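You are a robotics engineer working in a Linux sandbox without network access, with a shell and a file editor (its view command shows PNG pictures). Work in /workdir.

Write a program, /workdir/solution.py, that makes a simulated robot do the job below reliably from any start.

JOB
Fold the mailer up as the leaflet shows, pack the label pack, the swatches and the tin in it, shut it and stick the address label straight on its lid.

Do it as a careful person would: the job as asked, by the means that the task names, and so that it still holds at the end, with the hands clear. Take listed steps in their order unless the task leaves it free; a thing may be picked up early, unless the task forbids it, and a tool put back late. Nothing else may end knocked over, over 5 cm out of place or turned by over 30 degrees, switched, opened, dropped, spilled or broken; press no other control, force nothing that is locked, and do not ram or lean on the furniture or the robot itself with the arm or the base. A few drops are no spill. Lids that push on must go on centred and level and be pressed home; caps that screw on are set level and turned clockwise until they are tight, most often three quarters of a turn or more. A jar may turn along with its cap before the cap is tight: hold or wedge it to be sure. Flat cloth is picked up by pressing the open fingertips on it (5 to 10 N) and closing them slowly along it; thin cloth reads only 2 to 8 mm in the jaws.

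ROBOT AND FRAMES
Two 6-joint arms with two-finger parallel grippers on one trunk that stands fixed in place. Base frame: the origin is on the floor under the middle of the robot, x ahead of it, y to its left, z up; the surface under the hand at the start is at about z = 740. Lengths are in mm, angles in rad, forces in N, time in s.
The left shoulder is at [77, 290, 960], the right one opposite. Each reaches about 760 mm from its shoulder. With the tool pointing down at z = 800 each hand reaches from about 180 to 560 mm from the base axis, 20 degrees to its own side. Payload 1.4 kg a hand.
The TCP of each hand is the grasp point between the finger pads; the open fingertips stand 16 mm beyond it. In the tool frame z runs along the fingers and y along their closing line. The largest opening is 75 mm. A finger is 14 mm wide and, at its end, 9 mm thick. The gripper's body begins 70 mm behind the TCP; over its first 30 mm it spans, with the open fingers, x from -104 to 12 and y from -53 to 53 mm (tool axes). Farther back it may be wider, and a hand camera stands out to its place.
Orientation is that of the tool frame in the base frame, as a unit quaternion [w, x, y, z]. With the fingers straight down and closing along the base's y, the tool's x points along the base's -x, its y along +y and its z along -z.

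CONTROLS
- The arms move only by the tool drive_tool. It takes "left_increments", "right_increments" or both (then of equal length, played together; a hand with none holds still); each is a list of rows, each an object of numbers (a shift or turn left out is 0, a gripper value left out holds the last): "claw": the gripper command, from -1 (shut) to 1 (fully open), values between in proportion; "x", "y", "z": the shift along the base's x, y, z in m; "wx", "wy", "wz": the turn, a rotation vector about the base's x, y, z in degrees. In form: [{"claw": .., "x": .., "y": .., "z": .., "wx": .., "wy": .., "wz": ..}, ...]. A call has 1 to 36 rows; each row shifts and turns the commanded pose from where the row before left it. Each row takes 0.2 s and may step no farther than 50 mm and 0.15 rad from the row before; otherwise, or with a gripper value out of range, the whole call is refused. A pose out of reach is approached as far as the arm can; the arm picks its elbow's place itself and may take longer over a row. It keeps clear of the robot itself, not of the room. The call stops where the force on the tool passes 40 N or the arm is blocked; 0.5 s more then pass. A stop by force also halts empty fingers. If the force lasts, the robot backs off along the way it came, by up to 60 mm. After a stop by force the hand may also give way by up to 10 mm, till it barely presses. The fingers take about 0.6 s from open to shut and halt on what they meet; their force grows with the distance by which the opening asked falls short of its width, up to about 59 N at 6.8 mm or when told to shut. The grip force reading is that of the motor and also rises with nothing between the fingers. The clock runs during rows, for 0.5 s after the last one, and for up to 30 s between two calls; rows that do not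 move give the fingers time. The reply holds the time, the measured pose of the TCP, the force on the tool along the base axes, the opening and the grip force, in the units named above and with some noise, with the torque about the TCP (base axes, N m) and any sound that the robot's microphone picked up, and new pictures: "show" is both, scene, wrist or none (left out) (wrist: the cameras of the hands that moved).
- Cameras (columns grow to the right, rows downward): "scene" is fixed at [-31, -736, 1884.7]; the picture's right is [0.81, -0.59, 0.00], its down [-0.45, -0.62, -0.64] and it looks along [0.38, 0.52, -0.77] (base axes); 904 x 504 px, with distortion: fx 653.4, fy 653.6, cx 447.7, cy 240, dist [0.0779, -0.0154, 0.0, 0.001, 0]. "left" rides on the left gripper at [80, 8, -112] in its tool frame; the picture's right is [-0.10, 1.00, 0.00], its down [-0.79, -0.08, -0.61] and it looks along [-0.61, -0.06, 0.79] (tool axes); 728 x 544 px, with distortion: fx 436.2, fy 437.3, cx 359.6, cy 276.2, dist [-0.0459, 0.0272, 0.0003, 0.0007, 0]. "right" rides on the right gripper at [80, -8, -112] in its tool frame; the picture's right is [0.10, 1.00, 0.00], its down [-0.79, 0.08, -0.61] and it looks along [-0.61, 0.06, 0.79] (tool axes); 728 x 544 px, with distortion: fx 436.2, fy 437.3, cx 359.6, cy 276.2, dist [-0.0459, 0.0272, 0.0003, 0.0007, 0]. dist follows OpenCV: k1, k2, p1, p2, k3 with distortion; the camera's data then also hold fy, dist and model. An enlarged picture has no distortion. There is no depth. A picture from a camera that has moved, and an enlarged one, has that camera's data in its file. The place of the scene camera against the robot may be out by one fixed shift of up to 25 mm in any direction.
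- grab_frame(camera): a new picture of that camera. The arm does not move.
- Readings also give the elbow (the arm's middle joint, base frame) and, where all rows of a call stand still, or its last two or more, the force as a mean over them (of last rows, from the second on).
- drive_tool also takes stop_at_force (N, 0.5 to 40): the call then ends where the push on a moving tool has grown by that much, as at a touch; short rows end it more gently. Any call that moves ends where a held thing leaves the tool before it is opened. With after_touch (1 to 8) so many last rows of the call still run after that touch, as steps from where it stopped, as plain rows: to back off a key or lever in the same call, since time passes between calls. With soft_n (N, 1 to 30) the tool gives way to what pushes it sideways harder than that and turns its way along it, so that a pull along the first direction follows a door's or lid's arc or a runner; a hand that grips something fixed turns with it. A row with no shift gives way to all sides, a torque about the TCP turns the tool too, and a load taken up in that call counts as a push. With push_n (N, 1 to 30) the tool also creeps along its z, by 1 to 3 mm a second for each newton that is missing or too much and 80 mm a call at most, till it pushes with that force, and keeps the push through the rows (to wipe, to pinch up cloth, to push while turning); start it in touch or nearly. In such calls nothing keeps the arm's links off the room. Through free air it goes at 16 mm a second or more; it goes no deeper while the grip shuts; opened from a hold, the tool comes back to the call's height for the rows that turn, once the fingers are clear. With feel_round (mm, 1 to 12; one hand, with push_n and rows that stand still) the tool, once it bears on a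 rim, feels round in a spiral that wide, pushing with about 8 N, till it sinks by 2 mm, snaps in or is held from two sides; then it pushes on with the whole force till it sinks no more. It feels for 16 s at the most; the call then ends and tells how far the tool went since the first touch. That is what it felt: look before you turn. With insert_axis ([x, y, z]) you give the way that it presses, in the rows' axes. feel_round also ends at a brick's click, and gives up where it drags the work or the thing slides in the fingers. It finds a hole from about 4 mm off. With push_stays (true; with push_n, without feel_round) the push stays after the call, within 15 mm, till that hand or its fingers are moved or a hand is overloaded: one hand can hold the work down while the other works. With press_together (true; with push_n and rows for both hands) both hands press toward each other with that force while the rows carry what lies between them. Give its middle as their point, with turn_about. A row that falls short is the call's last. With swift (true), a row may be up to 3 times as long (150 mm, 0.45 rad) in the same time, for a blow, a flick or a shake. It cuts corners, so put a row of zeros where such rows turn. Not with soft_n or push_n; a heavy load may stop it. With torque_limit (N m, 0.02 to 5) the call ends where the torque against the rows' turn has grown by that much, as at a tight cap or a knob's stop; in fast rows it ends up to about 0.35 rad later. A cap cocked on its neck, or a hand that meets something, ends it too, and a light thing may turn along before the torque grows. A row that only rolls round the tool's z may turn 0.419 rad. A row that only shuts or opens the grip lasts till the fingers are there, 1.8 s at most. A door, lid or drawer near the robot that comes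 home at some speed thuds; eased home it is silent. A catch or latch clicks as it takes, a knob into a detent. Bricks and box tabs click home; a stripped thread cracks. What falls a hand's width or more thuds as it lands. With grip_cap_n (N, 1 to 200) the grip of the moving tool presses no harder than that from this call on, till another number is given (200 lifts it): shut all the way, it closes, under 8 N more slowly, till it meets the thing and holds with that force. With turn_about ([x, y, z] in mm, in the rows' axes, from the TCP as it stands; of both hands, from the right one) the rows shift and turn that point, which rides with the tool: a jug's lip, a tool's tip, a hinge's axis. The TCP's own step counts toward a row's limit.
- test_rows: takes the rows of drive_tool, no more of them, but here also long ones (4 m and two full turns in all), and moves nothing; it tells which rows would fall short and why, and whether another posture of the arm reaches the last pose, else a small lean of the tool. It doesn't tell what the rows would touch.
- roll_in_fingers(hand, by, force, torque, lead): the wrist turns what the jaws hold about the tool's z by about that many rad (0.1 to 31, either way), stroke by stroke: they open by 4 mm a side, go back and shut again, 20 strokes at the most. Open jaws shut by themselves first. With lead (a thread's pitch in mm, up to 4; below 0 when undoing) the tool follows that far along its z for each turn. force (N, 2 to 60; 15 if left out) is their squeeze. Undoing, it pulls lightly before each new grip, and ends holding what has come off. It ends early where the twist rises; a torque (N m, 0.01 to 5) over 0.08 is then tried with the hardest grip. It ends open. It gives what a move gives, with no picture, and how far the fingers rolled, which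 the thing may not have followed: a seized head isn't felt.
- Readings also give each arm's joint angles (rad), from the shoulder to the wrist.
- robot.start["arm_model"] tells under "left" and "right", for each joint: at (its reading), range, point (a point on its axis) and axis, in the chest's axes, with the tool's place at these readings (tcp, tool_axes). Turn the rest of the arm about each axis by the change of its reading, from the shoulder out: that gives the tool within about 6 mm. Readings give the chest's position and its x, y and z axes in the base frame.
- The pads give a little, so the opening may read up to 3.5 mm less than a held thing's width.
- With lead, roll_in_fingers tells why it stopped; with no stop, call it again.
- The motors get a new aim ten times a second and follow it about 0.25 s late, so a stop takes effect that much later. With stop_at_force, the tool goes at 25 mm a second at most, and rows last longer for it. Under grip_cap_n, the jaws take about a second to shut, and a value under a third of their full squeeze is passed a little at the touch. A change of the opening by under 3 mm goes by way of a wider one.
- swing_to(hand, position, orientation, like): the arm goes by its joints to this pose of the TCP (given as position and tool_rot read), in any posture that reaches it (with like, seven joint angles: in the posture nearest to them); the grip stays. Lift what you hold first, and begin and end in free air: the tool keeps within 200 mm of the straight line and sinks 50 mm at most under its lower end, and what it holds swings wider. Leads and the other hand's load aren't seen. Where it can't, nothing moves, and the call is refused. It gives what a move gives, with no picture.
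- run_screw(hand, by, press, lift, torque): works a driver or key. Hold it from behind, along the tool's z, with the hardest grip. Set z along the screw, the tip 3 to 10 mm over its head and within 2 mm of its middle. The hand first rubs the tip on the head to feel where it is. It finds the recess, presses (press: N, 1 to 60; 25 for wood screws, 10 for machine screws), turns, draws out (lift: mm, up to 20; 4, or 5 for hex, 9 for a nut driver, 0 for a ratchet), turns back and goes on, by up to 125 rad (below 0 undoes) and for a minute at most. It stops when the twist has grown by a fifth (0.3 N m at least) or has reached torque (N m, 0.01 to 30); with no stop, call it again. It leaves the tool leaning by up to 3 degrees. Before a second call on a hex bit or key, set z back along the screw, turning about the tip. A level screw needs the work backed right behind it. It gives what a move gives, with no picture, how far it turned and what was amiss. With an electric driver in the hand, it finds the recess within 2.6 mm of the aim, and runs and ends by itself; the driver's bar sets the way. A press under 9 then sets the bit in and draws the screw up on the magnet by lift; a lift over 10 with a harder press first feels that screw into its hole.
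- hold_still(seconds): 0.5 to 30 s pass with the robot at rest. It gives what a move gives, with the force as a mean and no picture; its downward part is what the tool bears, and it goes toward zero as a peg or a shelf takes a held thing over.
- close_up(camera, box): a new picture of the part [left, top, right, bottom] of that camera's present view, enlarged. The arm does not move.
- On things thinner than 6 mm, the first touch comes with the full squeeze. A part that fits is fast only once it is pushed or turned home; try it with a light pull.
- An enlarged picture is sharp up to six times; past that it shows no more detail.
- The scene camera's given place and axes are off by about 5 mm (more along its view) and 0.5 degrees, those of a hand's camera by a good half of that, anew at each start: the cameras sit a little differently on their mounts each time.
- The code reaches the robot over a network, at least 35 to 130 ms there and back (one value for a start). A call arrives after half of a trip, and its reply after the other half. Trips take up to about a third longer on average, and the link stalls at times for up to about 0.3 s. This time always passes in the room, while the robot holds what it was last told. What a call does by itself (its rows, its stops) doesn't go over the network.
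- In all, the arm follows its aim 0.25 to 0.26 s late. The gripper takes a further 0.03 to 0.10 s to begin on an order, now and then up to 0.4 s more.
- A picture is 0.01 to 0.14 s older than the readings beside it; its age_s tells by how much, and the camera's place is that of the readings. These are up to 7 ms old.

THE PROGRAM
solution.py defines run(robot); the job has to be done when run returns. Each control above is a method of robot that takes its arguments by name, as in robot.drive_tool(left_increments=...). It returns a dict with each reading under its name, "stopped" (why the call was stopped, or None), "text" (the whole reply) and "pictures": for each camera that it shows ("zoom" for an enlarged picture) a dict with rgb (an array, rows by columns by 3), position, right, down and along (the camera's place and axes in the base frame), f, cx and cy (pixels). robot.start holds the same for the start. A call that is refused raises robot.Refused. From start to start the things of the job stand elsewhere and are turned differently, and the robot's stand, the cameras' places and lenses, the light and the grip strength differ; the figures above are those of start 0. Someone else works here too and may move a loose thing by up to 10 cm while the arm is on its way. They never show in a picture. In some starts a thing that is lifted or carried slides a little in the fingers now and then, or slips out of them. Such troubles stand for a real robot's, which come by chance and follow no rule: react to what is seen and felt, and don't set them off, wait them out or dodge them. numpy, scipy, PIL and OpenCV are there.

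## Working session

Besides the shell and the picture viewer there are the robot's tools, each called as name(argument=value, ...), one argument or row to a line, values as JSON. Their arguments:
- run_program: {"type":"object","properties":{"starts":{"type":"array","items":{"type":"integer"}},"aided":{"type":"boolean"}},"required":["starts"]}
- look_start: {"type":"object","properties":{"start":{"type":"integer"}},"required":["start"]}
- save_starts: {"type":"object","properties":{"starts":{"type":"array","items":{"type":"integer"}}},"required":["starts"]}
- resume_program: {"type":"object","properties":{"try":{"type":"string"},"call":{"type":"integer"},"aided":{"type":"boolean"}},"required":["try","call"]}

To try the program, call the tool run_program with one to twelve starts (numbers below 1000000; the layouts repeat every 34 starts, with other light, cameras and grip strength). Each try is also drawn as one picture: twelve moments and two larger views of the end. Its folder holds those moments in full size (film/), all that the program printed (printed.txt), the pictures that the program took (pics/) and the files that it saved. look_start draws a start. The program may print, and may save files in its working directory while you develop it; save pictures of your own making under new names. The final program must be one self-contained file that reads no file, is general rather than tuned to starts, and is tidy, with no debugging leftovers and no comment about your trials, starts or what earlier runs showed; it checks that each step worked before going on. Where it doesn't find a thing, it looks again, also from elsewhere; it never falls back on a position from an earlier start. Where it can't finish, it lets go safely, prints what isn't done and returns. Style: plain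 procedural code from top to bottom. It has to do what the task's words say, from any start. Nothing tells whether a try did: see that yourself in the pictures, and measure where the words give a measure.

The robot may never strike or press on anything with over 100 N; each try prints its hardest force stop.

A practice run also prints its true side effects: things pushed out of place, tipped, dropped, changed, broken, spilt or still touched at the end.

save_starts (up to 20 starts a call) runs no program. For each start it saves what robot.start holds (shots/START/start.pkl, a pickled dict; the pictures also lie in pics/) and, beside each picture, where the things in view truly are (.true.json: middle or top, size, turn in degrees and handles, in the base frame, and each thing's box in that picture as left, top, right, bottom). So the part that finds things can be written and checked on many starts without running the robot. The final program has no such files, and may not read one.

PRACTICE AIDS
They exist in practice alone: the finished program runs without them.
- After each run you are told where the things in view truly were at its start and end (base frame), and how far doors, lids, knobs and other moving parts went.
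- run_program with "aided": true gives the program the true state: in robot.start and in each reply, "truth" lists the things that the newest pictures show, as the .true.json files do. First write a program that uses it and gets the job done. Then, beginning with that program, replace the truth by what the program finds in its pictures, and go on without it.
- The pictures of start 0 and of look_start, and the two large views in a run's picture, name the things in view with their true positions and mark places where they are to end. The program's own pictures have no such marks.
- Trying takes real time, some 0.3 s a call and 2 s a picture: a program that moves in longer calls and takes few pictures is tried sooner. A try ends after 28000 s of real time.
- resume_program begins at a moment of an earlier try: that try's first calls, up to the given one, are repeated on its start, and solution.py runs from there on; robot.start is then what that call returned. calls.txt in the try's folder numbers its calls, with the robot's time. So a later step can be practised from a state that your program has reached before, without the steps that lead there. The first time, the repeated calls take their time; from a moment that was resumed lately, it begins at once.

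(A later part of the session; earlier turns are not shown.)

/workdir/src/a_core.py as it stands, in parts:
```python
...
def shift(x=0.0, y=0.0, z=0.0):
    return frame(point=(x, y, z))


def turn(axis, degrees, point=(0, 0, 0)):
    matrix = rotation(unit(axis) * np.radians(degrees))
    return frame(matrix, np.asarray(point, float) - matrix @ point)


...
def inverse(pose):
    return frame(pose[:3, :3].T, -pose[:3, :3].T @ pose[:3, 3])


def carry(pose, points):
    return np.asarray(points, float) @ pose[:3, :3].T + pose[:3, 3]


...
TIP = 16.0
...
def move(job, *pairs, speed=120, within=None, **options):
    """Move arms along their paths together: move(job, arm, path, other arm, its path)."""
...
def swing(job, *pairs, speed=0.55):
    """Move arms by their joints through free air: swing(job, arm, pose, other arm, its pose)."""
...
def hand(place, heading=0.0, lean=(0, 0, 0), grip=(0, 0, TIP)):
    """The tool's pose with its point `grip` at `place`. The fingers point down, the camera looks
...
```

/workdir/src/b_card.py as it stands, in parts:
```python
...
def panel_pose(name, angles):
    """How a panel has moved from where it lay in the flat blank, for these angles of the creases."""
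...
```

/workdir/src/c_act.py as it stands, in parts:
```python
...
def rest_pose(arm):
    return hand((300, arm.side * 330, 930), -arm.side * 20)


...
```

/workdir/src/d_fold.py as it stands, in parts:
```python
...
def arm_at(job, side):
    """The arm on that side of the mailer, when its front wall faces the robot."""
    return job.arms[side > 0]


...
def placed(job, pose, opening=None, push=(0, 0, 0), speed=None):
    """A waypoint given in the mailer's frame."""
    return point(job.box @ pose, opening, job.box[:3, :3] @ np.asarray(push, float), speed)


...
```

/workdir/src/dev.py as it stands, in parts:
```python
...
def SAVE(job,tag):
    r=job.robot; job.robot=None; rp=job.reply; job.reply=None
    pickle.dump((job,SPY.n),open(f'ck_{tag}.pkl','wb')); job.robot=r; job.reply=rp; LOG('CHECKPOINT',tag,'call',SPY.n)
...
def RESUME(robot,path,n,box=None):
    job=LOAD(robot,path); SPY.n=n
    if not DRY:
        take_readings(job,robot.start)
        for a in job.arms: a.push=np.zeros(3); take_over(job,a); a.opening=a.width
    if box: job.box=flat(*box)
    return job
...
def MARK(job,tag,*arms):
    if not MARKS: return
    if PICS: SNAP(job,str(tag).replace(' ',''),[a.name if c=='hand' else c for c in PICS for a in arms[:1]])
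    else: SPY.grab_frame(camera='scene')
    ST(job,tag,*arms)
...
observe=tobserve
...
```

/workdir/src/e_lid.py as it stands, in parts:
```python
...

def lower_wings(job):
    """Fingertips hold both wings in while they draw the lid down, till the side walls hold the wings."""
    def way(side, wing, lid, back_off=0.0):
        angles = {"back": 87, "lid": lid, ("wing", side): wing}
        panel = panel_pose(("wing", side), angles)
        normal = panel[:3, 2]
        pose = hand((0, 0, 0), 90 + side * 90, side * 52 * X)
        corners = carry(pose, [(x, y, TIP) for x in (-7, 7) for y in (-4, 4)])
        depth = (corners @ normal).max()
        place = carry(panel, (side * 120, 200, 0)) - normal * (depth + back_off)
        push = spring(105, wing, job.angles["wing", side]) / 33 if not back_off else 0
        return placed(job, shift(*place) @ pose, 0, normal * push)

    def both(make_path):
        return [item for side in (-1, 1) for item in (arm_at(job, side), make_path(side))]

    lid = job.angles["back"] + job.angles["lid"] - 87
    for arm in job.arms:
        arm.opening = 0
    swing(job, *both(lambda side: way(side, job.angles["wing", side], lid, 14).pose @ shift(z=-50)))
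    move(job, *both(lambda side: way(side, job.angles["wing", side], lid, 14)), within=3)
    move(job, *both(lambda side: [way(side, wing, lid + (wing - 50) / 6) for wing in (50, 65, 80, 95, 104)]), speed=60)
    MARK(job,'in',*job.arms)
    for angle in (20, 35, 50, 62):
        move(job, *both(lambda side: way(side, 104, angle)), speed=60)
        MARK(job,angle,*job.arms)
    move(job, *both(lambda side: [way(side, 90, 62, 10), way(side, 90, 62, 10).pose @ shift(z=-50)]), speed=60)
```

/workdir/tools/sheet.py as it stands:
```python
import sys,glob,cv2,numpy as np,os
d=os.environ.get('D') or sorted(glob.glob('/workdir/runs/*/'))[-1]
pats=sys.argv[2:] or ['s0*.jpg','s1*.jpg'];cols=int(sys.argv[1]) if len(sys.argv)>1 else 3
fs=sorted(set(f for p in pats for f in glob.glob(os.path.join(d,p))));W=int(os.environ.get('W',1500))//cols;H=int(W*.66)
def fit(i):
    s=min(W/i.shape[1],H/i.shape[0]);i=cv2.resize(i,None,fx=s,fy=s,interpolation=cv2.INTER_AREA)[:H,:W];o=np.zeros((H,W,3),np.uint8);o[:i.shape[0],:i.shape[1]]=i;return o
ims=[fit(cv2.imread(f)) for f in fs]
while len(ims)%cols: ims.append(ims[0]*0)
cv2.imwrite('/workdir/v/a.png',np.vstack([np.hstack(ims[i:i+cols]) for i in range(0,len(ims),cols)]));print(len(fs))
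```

View /workdir/v/a.png

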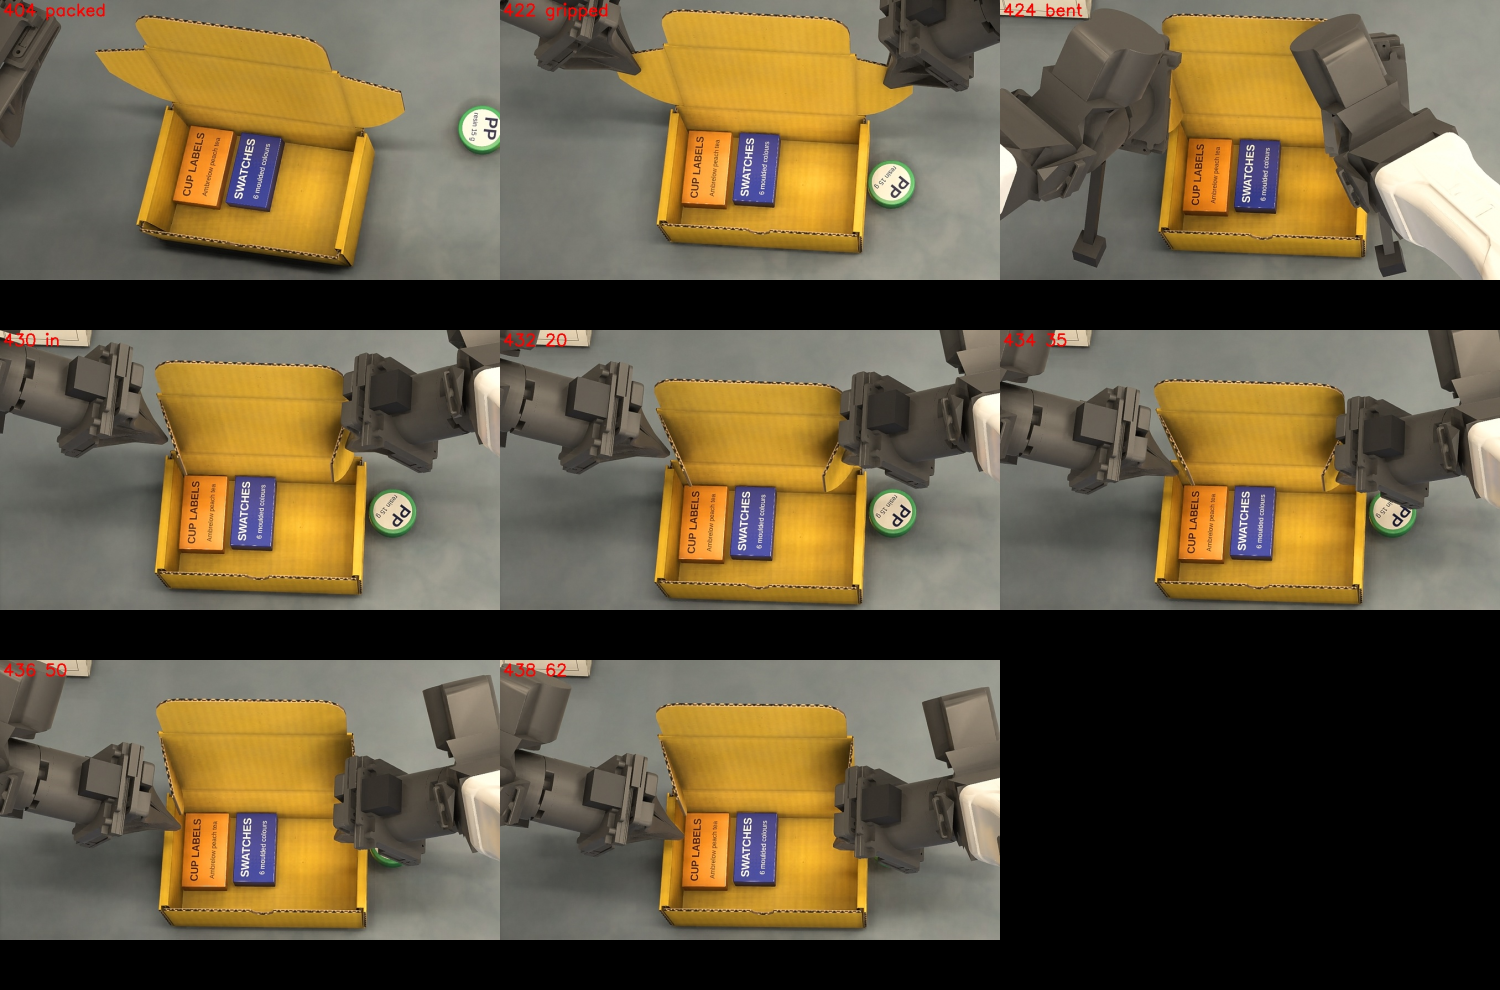

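```bash
cd /workdir && python3 - <<'E'
s=open('src/e_lid.py').read()
i=s.index("def lower_wings")
s=s[:i]+'''def lower_wings(job):
    """One fingertip of each hand folds a wing in till the other bears on its crease. The hands
    then draw the lid down between them, till the side walls hold the wings."""
    upright = panel_pose("lid", {"back": 90})

    def way(side, wing, lid, clamp=0.0, back_off=0.0):
        panel = panel_pose(("wing", side), {"back": 90, ("wing", side): wing})
        pose = turn(Z, -side * 5) @ hand((0, 0, 0), 90 + side * 90, side * 50 * X)
        corners = carry(pose, [(x, y, TIP) for x in (-7, 7) for y in (-15, 15)])
        corner = corners[np.argmin(corners @ (side * X + Y))]
        place = carry(panel, (side * 122, 200, -back_off))
        lowered = panel_pose("lid", {"back": 88, "lid": lid - 88}) @ inverse(upright)
        push = panel[:3, 2] * min(2.5, (wing - job.angles["wing", side]) / 12) - side * clamp * X
        return placed(job, lowered @ shift(*place - corner) @ pose, 27, lowered[:3, :3] @ push * (not back_off))

    def both(make_path):
        return [item for side in (-1, 1) for item in (arm_at(job, side), make_path(side))]

    lid = job.angles["back"] + job.angles["lid"]
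    for arm in job.arms:
        arm.opening = 27
    swing(job, *both(lambda side: way(side, job.angles["wing", side], lid, 0, 12).pose @ shift(z=-40)))
    move(job, *both(lambda side: way(side, job.angles["wing", side], lid, 0, 12)), within=2.5)
    move(job, *both(lambda side: [way(side, wing, lid) for wing in (50, 65, 80, 93)]), speed=60)
    MARK(job,'in',*job.arms)
    move(job, *both(lambda side: [way(side, 95, lid, 3), way(side, 95, lid, 7)]), speed=60)
    MARK(job,'clamp',*job.arms)
    for angle in (100, 115, 130, 145):
        move(job, *both(lambda side: way(side, 95, angle, 7)), speed=60)
        MARK(job,angle,*job.arms)
    move(job, *both(lambda side: [way(side, 95, 145, 2), way(side, 90, 145, 0, 12),
                                  way(side, 90, 145, 0, 12).pose @ shift(z=-40)]), speed=60)
'''
open('src/e_lid.py','w').write(s)
E
cat > src/x12.py <<'E'
def run(robot):
    global PICS
    job=RESUME(robot,'/workdir/runs/067_start7/ck_f.pkl',426); L,R=job.arms
    PICS=('scene',)
    if not DRY: observe(job)
    else: job.angles['wing',1]=job.angles['wing',-1]=40
    job.angles['lid']=0; job.angles['back']=84
    lower_wings(job)
    MARK(job,'free',L)
    swing(job,L,rest_pose(L),R,rest_pose(R))
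    MARK(job,'free',L)
    SAVE(job,'g')
E
./mk x12.py && python3 tools/dry.py 7 2>&1 | grep -E '!!|EXC|time|rror' | head -14
```

```text
[438 13s] EXC Trouble('the left hand cannot reach [353.  93.
time 13
```

resume_program(
  try="runs/067_start7",
  call=426,
  aided=true,
)

```text
start 7: the program ran to its end; ended at 726 s after 18 calls; force stops 0; side effects: none; picture: runs/068_start7/film.png
truly, at the start (base frame, mm): mailer middle [362.0, -96.0, 741.0], turned -94.0 degrees; label pack middle [389.0, 230.0, 748.0], turned -74.0 degrees; mailer inside top [366.0, -96.0, 743.0], turned -94.0 degrees; address label middle [540.0, -438.0, 815.0], turned -63.0 degrees; mailer left front ear middle [282.0, 31.0, 741.0], turned to -0.0 degrees (shut 90.0, open 0.0); mailer right outer wall middle [353.0, -226.0, 741.0], turned to -0.0 degrees (shut 90.0, open 0.0); mailer right wall top middle [351.0, -260.0, 741.0], turned to 0.0 degrees (shut 90.0, open 0.0); mailer right front ear middle [265.0, -210.0, 741.0], turned to -0.0 degrees (shut 90.0, open 0.0); mailer left outer wall middle [372.0, 34.0, 741.0], turned to -0.0 degrees (shut 90.0, open 0.0); mailer right back ear middle [443.0, -223.0, 741.0], turned to 0.0 degrees (shut 90.0, open 0.0); mailer left wall top middle [374.0, 69.0, 741.0], turned to 0.0 degrees (shut 90.0, open 0.0); mailer right inner wall middle [348.0, -295.0, 741.0], turned to 0.0 degrees (shut 90.0, open 0.0); mailer left inner wall middle [377.0, 103.0, 741.0], turned to 0.0 degrees (shut 90.0, open 0.0); mailer front wall middle [272.0, -89.0, 741.0], turned to 0.0 degrees (shut 90.0, open 0.0); mailer back wall middle [453.0, -102.0, 741.0], turned to -0.0 degrees (shut 90.0, open 0.0); mailer left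 back ear middle [460.0, 19.0, 741.0], turned to 0.0 degrees (shut 90.0, open 0.0)
truly, at the end (base frame, mm): mailer middle [349.0, 65.0, 800.0], turned -81.0 degrees; mailer inside top [351.0, 66.0, 796.0], turned -81.0 degrees; swatches middle [409.0, 87.0, 751.0], turned -171.0 degrees; tin middle [382.0, -75.0, 748.0], turned 178.0 degrees; address label middle [540.0, -438.0, 815.0], turned -63.0 degrees; mailer right front ear middle [392.0, -24.0, 839.0], turned to 89.5 degrees (shut 90.0, open 0.0); mailer left front ear middle [363.0, 164.0, 839.0], turned to 89.5 degrees (shut 90.0, open 0.0); mailer front wall middle [373.0, 69.0, 865.0], turned to 84.6 degrees (shut 90.0, open 0.0); mailer right inner wall middle [394.0, -20.0, 803.0], turned to 91.0 degrees (shut 90.0, open 0.0); mailer right outer wall middle [395.0, -27.0, 803.0], turned to 89.5 degrees (shut 90.0, open 0.0); mailer left inner wall middle [367.0, 160.0, 803.0], turned to 93.8 degrees (shut 90.0, open 0.0); mailer left outer wall middle [365.0, 167.0, 803.0], turned to 89.5 degrees (shut 90.0, open 0.0); mailer right wall top middle [425.0, -20.0, 807.0], turned to 88.4 degrees (shut 90.0, open 0.0); mailer left wall top middle [397.0, 169.0, 807.0], turned to 85.5 degrees (shut 90.0, open 0.0); mailer right back ear middle [399.0, -23.0, 768.0], turned to 89.5 degrees (shut 90.0, open 0.0); mailer back wall middle [386.0, 71.0, 741.0], turned to 84.2 degrees (shut 90.0, open 0.0)
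truly, parts that move: mailer left front ear turns from 90 (shut) to 0 (open) degrees: -0 at the start, -0 to 89.5 on the way, 89.5 at the end; mailer right outer wall turns from 90 (shut) to 0 (open) degrees: -0 at the start, -0 to 89.5 on the way, 89.5 at the end; mailer right wall top turns from 90 (shut) to 0 (open) degrees: 0 at the start, 0 to 88.4 on the way, 88.4 at the end; mailer right front ear turns from 90 (shut) to 0 (open) degrees: -0 at the start, -0 to 89.5 on the way, 89.5 at the end; mailer left outer wall turns from 90 (shut) to 0 (open) degrees: -0 at the start, -0 to 89.5 on the way, 89.5 at the end; mailer right back ear turns from 90 (shut) to 0 (open) degrees: 0 at the start, 0 to 89.5 on the way, 89.5 at the end; mailer left wall top turns from 90 (shut) to 0 (open) degrees: 0 at the start, 0 to 85.6 on the way, 85.5 at the end; mailer right inner wall turns from 90 (shut) to 0 (open) degrees: 0 at the start, 0 to 91 on the way, 91 at the end
```

```bash
cd /workdir && ./l2 40 260 | sed -E 's/tip\[[^]]*\] //g'; python3 tools/sheet.py 4
```

```text
[429 711s] ==> F=85 B=84 box=[349, 65, 800],-81,t84
[437 720s] in  l:err[ 6.4 -0.   5.1] F[-0.5  2.7 -0.2] w27 r:err[-9.1 -0.7  2.8] F[-0.3  3.9  0.4] w27 F=85 box=[349, 65, 800],-81,t84
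[439 722s] clamp  l:err[22.6 -3.9 12.9] F[-1.1  0.3 -0.7] w27 r:err[-34.5  -6.3  11.7] F[-1.1  2.6 -0.4] w27 F=85 box=[349, 65, 800],-81,t84
[441 724s] 100  l:err[29.6 -3.2 28. ] F[-0.7  2.3 -0.5] w27 r:err[-38.3  -7.9  24.2] F[ 0.6  3.5 -0.7] w27 F=85 box=[349, 65, 800],-81,t84
[443 726s] 115  l:err[30.5 -7.4 28.1] F[-0.3  2.2 -0.2] w27 r:err[-36.6 -12.4  24.7] F[-0.5  2.1 -1. ] w27 F=85 box=[349, 65, 800],-81,t84
[443 726s] EXC Trouble('the left hand cannot reach [324. 170. 854.]') [('run', 'lower_wings(job)'), ('lower_wings', 'move(job, *both(lambda side: way(side, 95, angle, '), ('move', 'send(job, arms, [joint_commands(arm, own) for arm,')]
[444 726s] F=85 box=[349, 65, 800],-81,t84
4
```

```bash
cd /workdir; wc -l src/*; cat src/a_core.py
```

```text
  337 src/a_core.py
   47 src/b_card.py
  179 src/b_vis.py
  121 src/c_act.py
  299 src/d_fold.py
  106 src/dev.py
   30 src/e1.py
   16 src/e2.py
   92 src/e_lid.py
   41 src/kin0.py
   48 src/vis0.py
   22 src/x1.py
   33 src/x10.py
   42 src/x11.py
   12 src/x12.py
    7 src/x13.py
   16 src/x2.py
   12 src/x3.py
   17 src/x4.py
   15 src/x5.py
   17 src/x6.py
   33 src/x7.py
    9 src/x8.py
   26 src/x9.py
    9 src/z_wrap.py
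 1586 total
import re
from types import SimpleNamespace

import cv2
import numpy as np
from scipy.optimize import least_squares
from scipy.spatial.transform import Rotation

# Lengths are in mm and forces in N. Angles given by hand are in degrees.
TABLE = 740.0
CARD = 3.0
HANDS = ("left", "right")
X, Y, Z = np.eye(3)


class Trouble(Exception):
    """A step that cannot be finished."""


class Stopped(Trouble):
    """A move that the robot broke off."""


# ---------------------------------------------------------------- geometry

def rotation(vector):
    return cv2.Rodrigues(np.asarray(vector, float))[0]


def rotation_vector(matrix):
    return Rotation.from_matrix(matrix).as_rotvec()


def frame(matrix=np.eye(3), point=(0, 0, 0)):
    result = np.eye(4)
    result[:3, :3] = matrix
    result[:3, 3] = point
    return result


def shift(x=0.0, y=0.0, z=0.0):
    return frame(point=(x, y, z))


def turn(axis, degrees, point=(0, 0, 0)):
    matrix = rotation(unit(axis) * np.radians(degrees))
    return frame(matrix, np.asarray(point, float) - matrix @ point)


def flat(x, y, yaw, z=TABLE):
    return shift(x, y, z) @ turn(Z, yaw)


def yaw_of(pose):
    return np.degrees(np.arctan2(pose[1, 0], pose[0, 0]))


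def wrap(degrees):
    return (degrees + 180) % 360 - 180


def unit(vector):
    return np.asarray(vector, float) / np.linalg.norm(vector)


def inverse(pose):
    return frame(pose[:3, :3].T, -pose[:3, :3].T @ pose[:3, 3])


def carry(pose, points):
    return np.asarray(points, float) @ pose[:3, :3].T + pose[:3, 3]


def difference(goal, pose):
    return np.r_[goal[:3, 3] - pose[:3, 3], rotation_vector(goal[:3, :3] @ pose[:3, :3].T)]


def between(first, second, part):
    step = difference(second, first) * part
    return frame(rotation(step[3:]) @ first[:3, :3], first[:3, 3] + step[:3])


# ---------------------------------------------------------------- arms

JOINTS = [0, 1, 3, 4, 5, 6]
TIP = 16.0
STIFFNESS = np.array([80, 80, 80, 10, 10, 10.0])
PLAY = np.array([3.5, 2.0, 1.3, 3.0, 4.2, 4.0]) / 1000
FRICTION = np.array([[5, 26, 17, 22, 15, 18], [5, 22, 16, 22, 15, 18]]) / 1000
SAG = np.array([0, 0.6, 4.0, 4.5, 6.0, 0]) / 1000
ERROR_SPREAD = np.array([0.02, 0.02, 0.025, 0.035, 0.035, 0.06] + [0.008] * 3 + [4.0] * 3
                        + [0.005] * 3 + [3.0] * 3)


def make_arm(start, name):
    model = start["arm_model"][name]
    chest = np.array([0, 0, round(start["chest position"][2])])
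    axes = np.array(model["axis"])[JOINTS]
    arm = SimpleNamespace(
        name=name, side=1 if name == "left" else -1,
        zero=np.array(model["at"])[JOINTS], limits=np.array(model["range"])[JOINTS],
        points=np.array(model["point"])[JOINTS] + chest,
        axes=axes / np.linalg.norm(axes, axis=1)[:, None],
        tool=frame(Rotation.from_matrix(np.array(model["tool_axes"]).T).as_matrix(),
                   np.array(model["tcp"]) + chest),
        error=np.zeros(18), lag=np.zeros(6), friction=FRICTION.copy(), opening=75.0,
        push=np.zeros(3), touch=TIP * Z)
    arm.joints = arm.zero.copy()
    arm.lens = inverse(read_pose(start, name)) @ camera_pose(start["pictures"][name])
    return arm


def read_pose(reply, name):
    w, x, y, z = reply[name + "_tool_rot"]
    return frame(Rotation.from_quat([x, y, z, w]).as_matrix(), reply[name + "_position"])


def chain(arm, joints):
    """The tool's pose by the robot's own model, with each joint's axis and a point on it."""
    matrix, offset = np.eye(3), np.zeros(3)
    axes, points = np.empty((6, 3)), np.empty((6, 3))
    for i in range(6):
        axes[i], points[i] = matrix @ arm.axes[i], matrix @ arm.points[i] + offset
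        matrix = matrix @ rotation(arm.axes[i] * (joints[i] - arm.zero[i]))
        offset = points[i] - matrix @ arm.points[i]
    return frame(matrix, offset) @ arm.tool, axes, points


def jacobian(pose, axes, points):
    return np.vstack([np.cross(axes, pose[:3, 3] - points).T, axes.T])


def weight_torques(pose, axes, points):
    middles = np.array([points[0], (points[1] + points[2]) / 2, (points[2] + points[3]) / 2,
                        points[4], points[4], (2 * points[5] + pose[:3, 3]) / 3])
    weights = np.array([0, 1.3, 1.0, 0.8, 0, 0.8]) * 9.8e-3
    levers = (np.cumsum((middles * weights[:, None])[::-1], 0)[::-1]
              - points * np.cumsum(weights[::-1])[::-1, None])
    return axes[:, 1] * levers[:, 0] - axes[:, 0] * levers[:, 1]


def true_pose(arm, joints, lag, error=None):
    """Where the tool really is: the motors' angles with offsets, play and sag, on a leaning base."""
    error = arm.error if error is None else error
    bent = joints + error[:6] - PLAY * lag + SAG * weight_torques(*chain(arm, joints))
    lean = rotation(error[6:9])
    return frame(lean, arm.points[0] - lean @ arm.points[0] + error[9:12]) @ chain(arm, bent)[0]


def solve(arm, goal, seed, lag=None):
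    """Joint angles for a pose (by the true model if lag is given) and how far they fall short."""
    scale = np.array([1, 1, 1, 200, 200, 200.0])
    joints = np.array(seed, float)
    for _ in range(40):
        links = chain(arm, joints)
        miss = difference(goal, links[0] if lag is None else true_pose(arm, joints, lag)) * scale
        if np.abs(miss).max() < 0.05:
            break
        slope = jacobian(*links) * scale[:, None]
        step = np.linalg.solve(slope.T @ slope + 9 * np.eye(6), slope.T @ miss)
        joints = np.clip(joints + step * min(1, 0.4 / (np.abs(step).max() + 1e-9)), *arm.limits.T)
    return joints, np.linalg.norm(miss)


def take_readings(job, reply):
    job.reply = reply
    for arm in job.arms:
        if arm.name + "_position" in reply:
            before = arm.joints
            arm.joints = solve(arm, read_pose(reply, arm.name),
                               np.array(reply[arm.name + "_joint angles"])[JOINTS])[0]
            arm.moved = arm.joints - before
            arm.width = reply[arm.name + "_width"]
            arm.force = np.array(reply[arm.name + "_wrist_force"])
            arm.pose = true_pose(arm, arm.joints, arm.lag)


def reset_command(job, arm):
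    """Set the arm's commanded pose to where it stands, so that the command is known."""
    pose = chain(arm, arm.joints)[0]
    x, y, z, w = Rotation.from_matrix(pose[:3, :3]).as_quat()
    arm.command = arm.joints.copy()
    take_readings(job, job.robot.swing_to(hand=arm.name, position=pose[:3, 3].tolist(),
                                          orientation=[float(w), float(x), float(y), float(z)]))


def take_over(job, arm):
    reset_command(job, arm)
    arm.aim, arm.goal, arm.push, arm.touch = arm.command.copy(), arm.pose, np.zeros(3), TIP * Z


def point(pose, opening=None, push=None, speed=None):
    """A waypoint: the tool's pose, the opening, the force to press with and the speed to it."""
    return SimpleNamespace(pose=pose, opening=opening, push=push, speed=speed)


def plan_steps(arms, paths, speed):
    """Cut the arms' paths into rows of equal number: (pose, opening, push) for each."""
    states = [(arm.goal, arm.opening, arm.push) for arm in arms]
    steps = [[] for _ in arms]
    for stage in range(max(len(path) for path in paths)):
        goals, count = [], 1
        for (pose, opening, push), path in zip(states, paths):
            way = path[stage] if stage < len(path) else point(pose, push=push)
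            way = way if isinstance(way, SimpleNamespace) else point(way)
            goal = (way.pose, opening if way.opening is None else way.opening,
                    np.zeros(3) if way.push is None else np.asarray(way.push, float))
            gap = difference(goal[0], pose)
            length = max(np.linalg.norm(gap[:3]), 260 * np.linalg.norm(gap[3:]))
            count = max(count, int(np.ceil(length / (0.2 * (way.speed or speed)) - 0.05)))
            goals.append(goal)
        for rows, state, goal in zip(steps, states, goals):
            for part in np.arange(1, count + 1) / count:
                rows.append((between(state[0], goal[0], part), goal[1], state[2] + (goal[2] - state[2]) * part))
        states = goals
    return steps


def joint_commands(arm, steps):
    """Commands that lead each joint by its friction, and by the torque for the wanted push."""
    commands = []
    for pose, opening, push in steps:
        joints, short = solve(arm, pose, arm.aim, arm.lag)
        if short > 6:
            raise Trouble(f"the {arm.name} hand cannot reach {np.round(pose[:3, 3])}")
        arm.lag = np.clip(arm.lag + (joints - arm.aim) / 0.003, -1, 1)
        arm.aim = solve(arm, pose, joints, arm.lag)[0]
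        arm.goal, arm.opening, arm.push = pose, opening, push
        commands.append((np.clip(arm.aim + lead_of(arm), *arm.limits.T), opening))
    return commands


def lead_of(arm):
    pose, axes, points = chain(arm, arm.aim)
    torque = np.cross(axes, carry(pose, arm.touch) - points) @ arm.push / 1000
    return arm.lag * np.where(arm.lag > 0, arm.friction[1], arm.friction[0]) + torque / STIFFNESS


def rows_for(arms, stages):
    """Rows of drive_tool for each arm, and for each row the stage that it belongs to."""
    rows, owners = [[] for _ in arms], []
    starts = [chain(arm, arm.command)[0] for arm in arms]
    for number, stage in enumerate(stages):
        ends = [chain(arm, joints)[0] for arm, (joints, _) in zip(arms, stage)]
        gaps = [difference(end, start) for end, start in zip(ends, starts)]
        count = int(max(max(np.linalg.norm(gap[:3]) / 49, np.linalg.norm(gap[3:]) / 0.148) for gap in gaps)) + 1
        if len(owners) + count > 36:
            break
        for own, gap, (_, opening) in zip(rows, gaps, stage):
            values = np.r_[gap[:3] / 1000, np.degrees(gap[3:])] / count
            row = dict(zip(("x", "y", "z", "wx", "wy", "wz"), values.tolist()))
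            own += [dict(row, claw=float(np.clip(opening / 37.5 - 1, -1, 1)))] * count
        owners += [number] * count
        starts = ends
    return rows, owners


def send(job, arms, commands, **options):
    """Play joint commands. Card that is being folded may lose touch with the jaws, which breaks
    a call off; the move then goes on from there. A stop makes both arms drop their commands."""
    stages = list(zip(*commands))
    while stages:
        rows, owners = rows_for(arms, stages)
        reply = job.robot.drive_tool(**{arm.name + "_increments": own for arm, own in zip(arms, rows)}, **options)
        take_readings(job, reply)
        job.clicks += reply["text"].count("click")
        lost = re.search(r"row (\d+).*held thing left", reply["stopped"] or "")
        if lost:
            idle = [arm for arm in job.arms if all(arm is not busy for busy in arms)]
            held = [(arm.command, arm.opening) for arm in idle]
            for arm in job.arms:
                reset_command(job, arm)
            stages = [(*stage, *held) for stage in stages[owners[int(lost.group(1)) - 1]:]]
            arms = [*arms, *idle]
        elif reply["stopped"] or "out of reach" in reply["text"]:
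            for arm in job.arms:
                take_over(job, arm)
            raise Stopped("the arm was stopped: " + (reply["stopped"] or "it could not go on"))
        else:
            for arm, (joints, _) in zip(arms, stages[owners[-1]]):
                arm.command = joints
            stages = stages[owners[-1] + 1:]


def move(job, *pairs, speed=120, within=None, **options):
    """Move arms along their paths together: move(job, arm, path, other arm, its path)."""
    arms = pairs[0::2]
    paths = [path if isinstance(path, list) else [path] for path in pairs[1::2]]
    steps = plan_steps(arms, paths, speed)
    send(job, arms, [joint_commands(arm, own) for arm, own in zip(arms, steps)], **options)
    for _ in range(4 if within else 0):
        off = [arm for arm in arms if not arm.push.any() and np.linalg.norm(arm.force) < 7
               and np.linalg.norm(carry(arm.goal, TIP * Z) - carry(arm.pose, TIP * Z)) > within]
        if not off:
            break
        send(job, off, [[(trim(arm), arm.opening)] for arm in off])


def trim(arm):
    """A command that takes up what the joints still lack."""
    lack = arm.aim - arm.joints
    needed = np.abs(lack) > np.array([0.0012, 0.0012, 0.0015, 0.0025, 0.003, 0.006])
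    onward = np.sign(lack) * arm.lag > 0.9
    band = np.where(lack > 0, arm.friction[1], arm.friction[0])
    command = np.where(onward, arm.command + lack, arm.aim + np.sign(lack) * band * 0.8)
    arm.lag = np.where(needed, np.sign(lack), arm.lag)
    arm.aim = solve(arm, arm.goal, arm.aim, arm.lag)[0]
    return np.clip(np.where(needed, command, 0.8 * arm.command + 0.2 * arm.joints), *arm.limits.T)


def swing(job, *pairs, speed=0.55):
    """Move arms by their joints through free air: swing(job, arm, pose, other arm, its pose)."""
    arms, goals = pairs[0::2], pairs[1::2]
    ends = [solve(arm, goal, posture(arm, goal), arm.lag)[0] for arm, goal in zip(arms, goals)]
    count = max(int(np.abs(end - arm.aim).max() / (0.2 * speed)) + 1 for arm, end in zip(arms, ends))
    paths = [[true_pose(arm, arm.aim + (end - arm.aim) * k / count, arm.lag) for k in range(1, count)] + [goal]
             for arm, end, goal in zip(arms, ends, goals)]
    move(job, *(item for pair in zip(arms, paths) for item in pair), speed=400)


def posture(arm, goal):
    """A plain elbow-up posture to begin the search for a far pose from."""
    wrist = carry(goal, [-44, 0, -167]) - arm.points[0]
    heading = np.arctan2(wrist[1], wrist[0])
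    roll = wrap(np.degrees(np.arctan2(-goal[0, 1], goal[1, 1]) - heading))
    return np.array([-arm.side * heading, 0.6, 1.5, 1.0, 1.57, np.radians(np.clip(roll, -110, 110)) * arm.side])


def hand(place, heading=0.0, lean=(0, 0, 0), grip=(0, 0, TIP)):
    """The tool's pose with its point `grip` at `place`. The fingers point down, the camera looks
    toward `heading`, and then the hand leans toward the direction of `lean` by its length in degrees."""
    pose = turn(Z, heading) @ frame(np.diag([-1.0, 1, -1]))
    if np.any(lean):
        pose = turn(np.cross(Z, lean), np.linalg.norm(lean)) @ pose
    return shift(*place) @ pose @ shift(*-np.asarray(grip, float))
```

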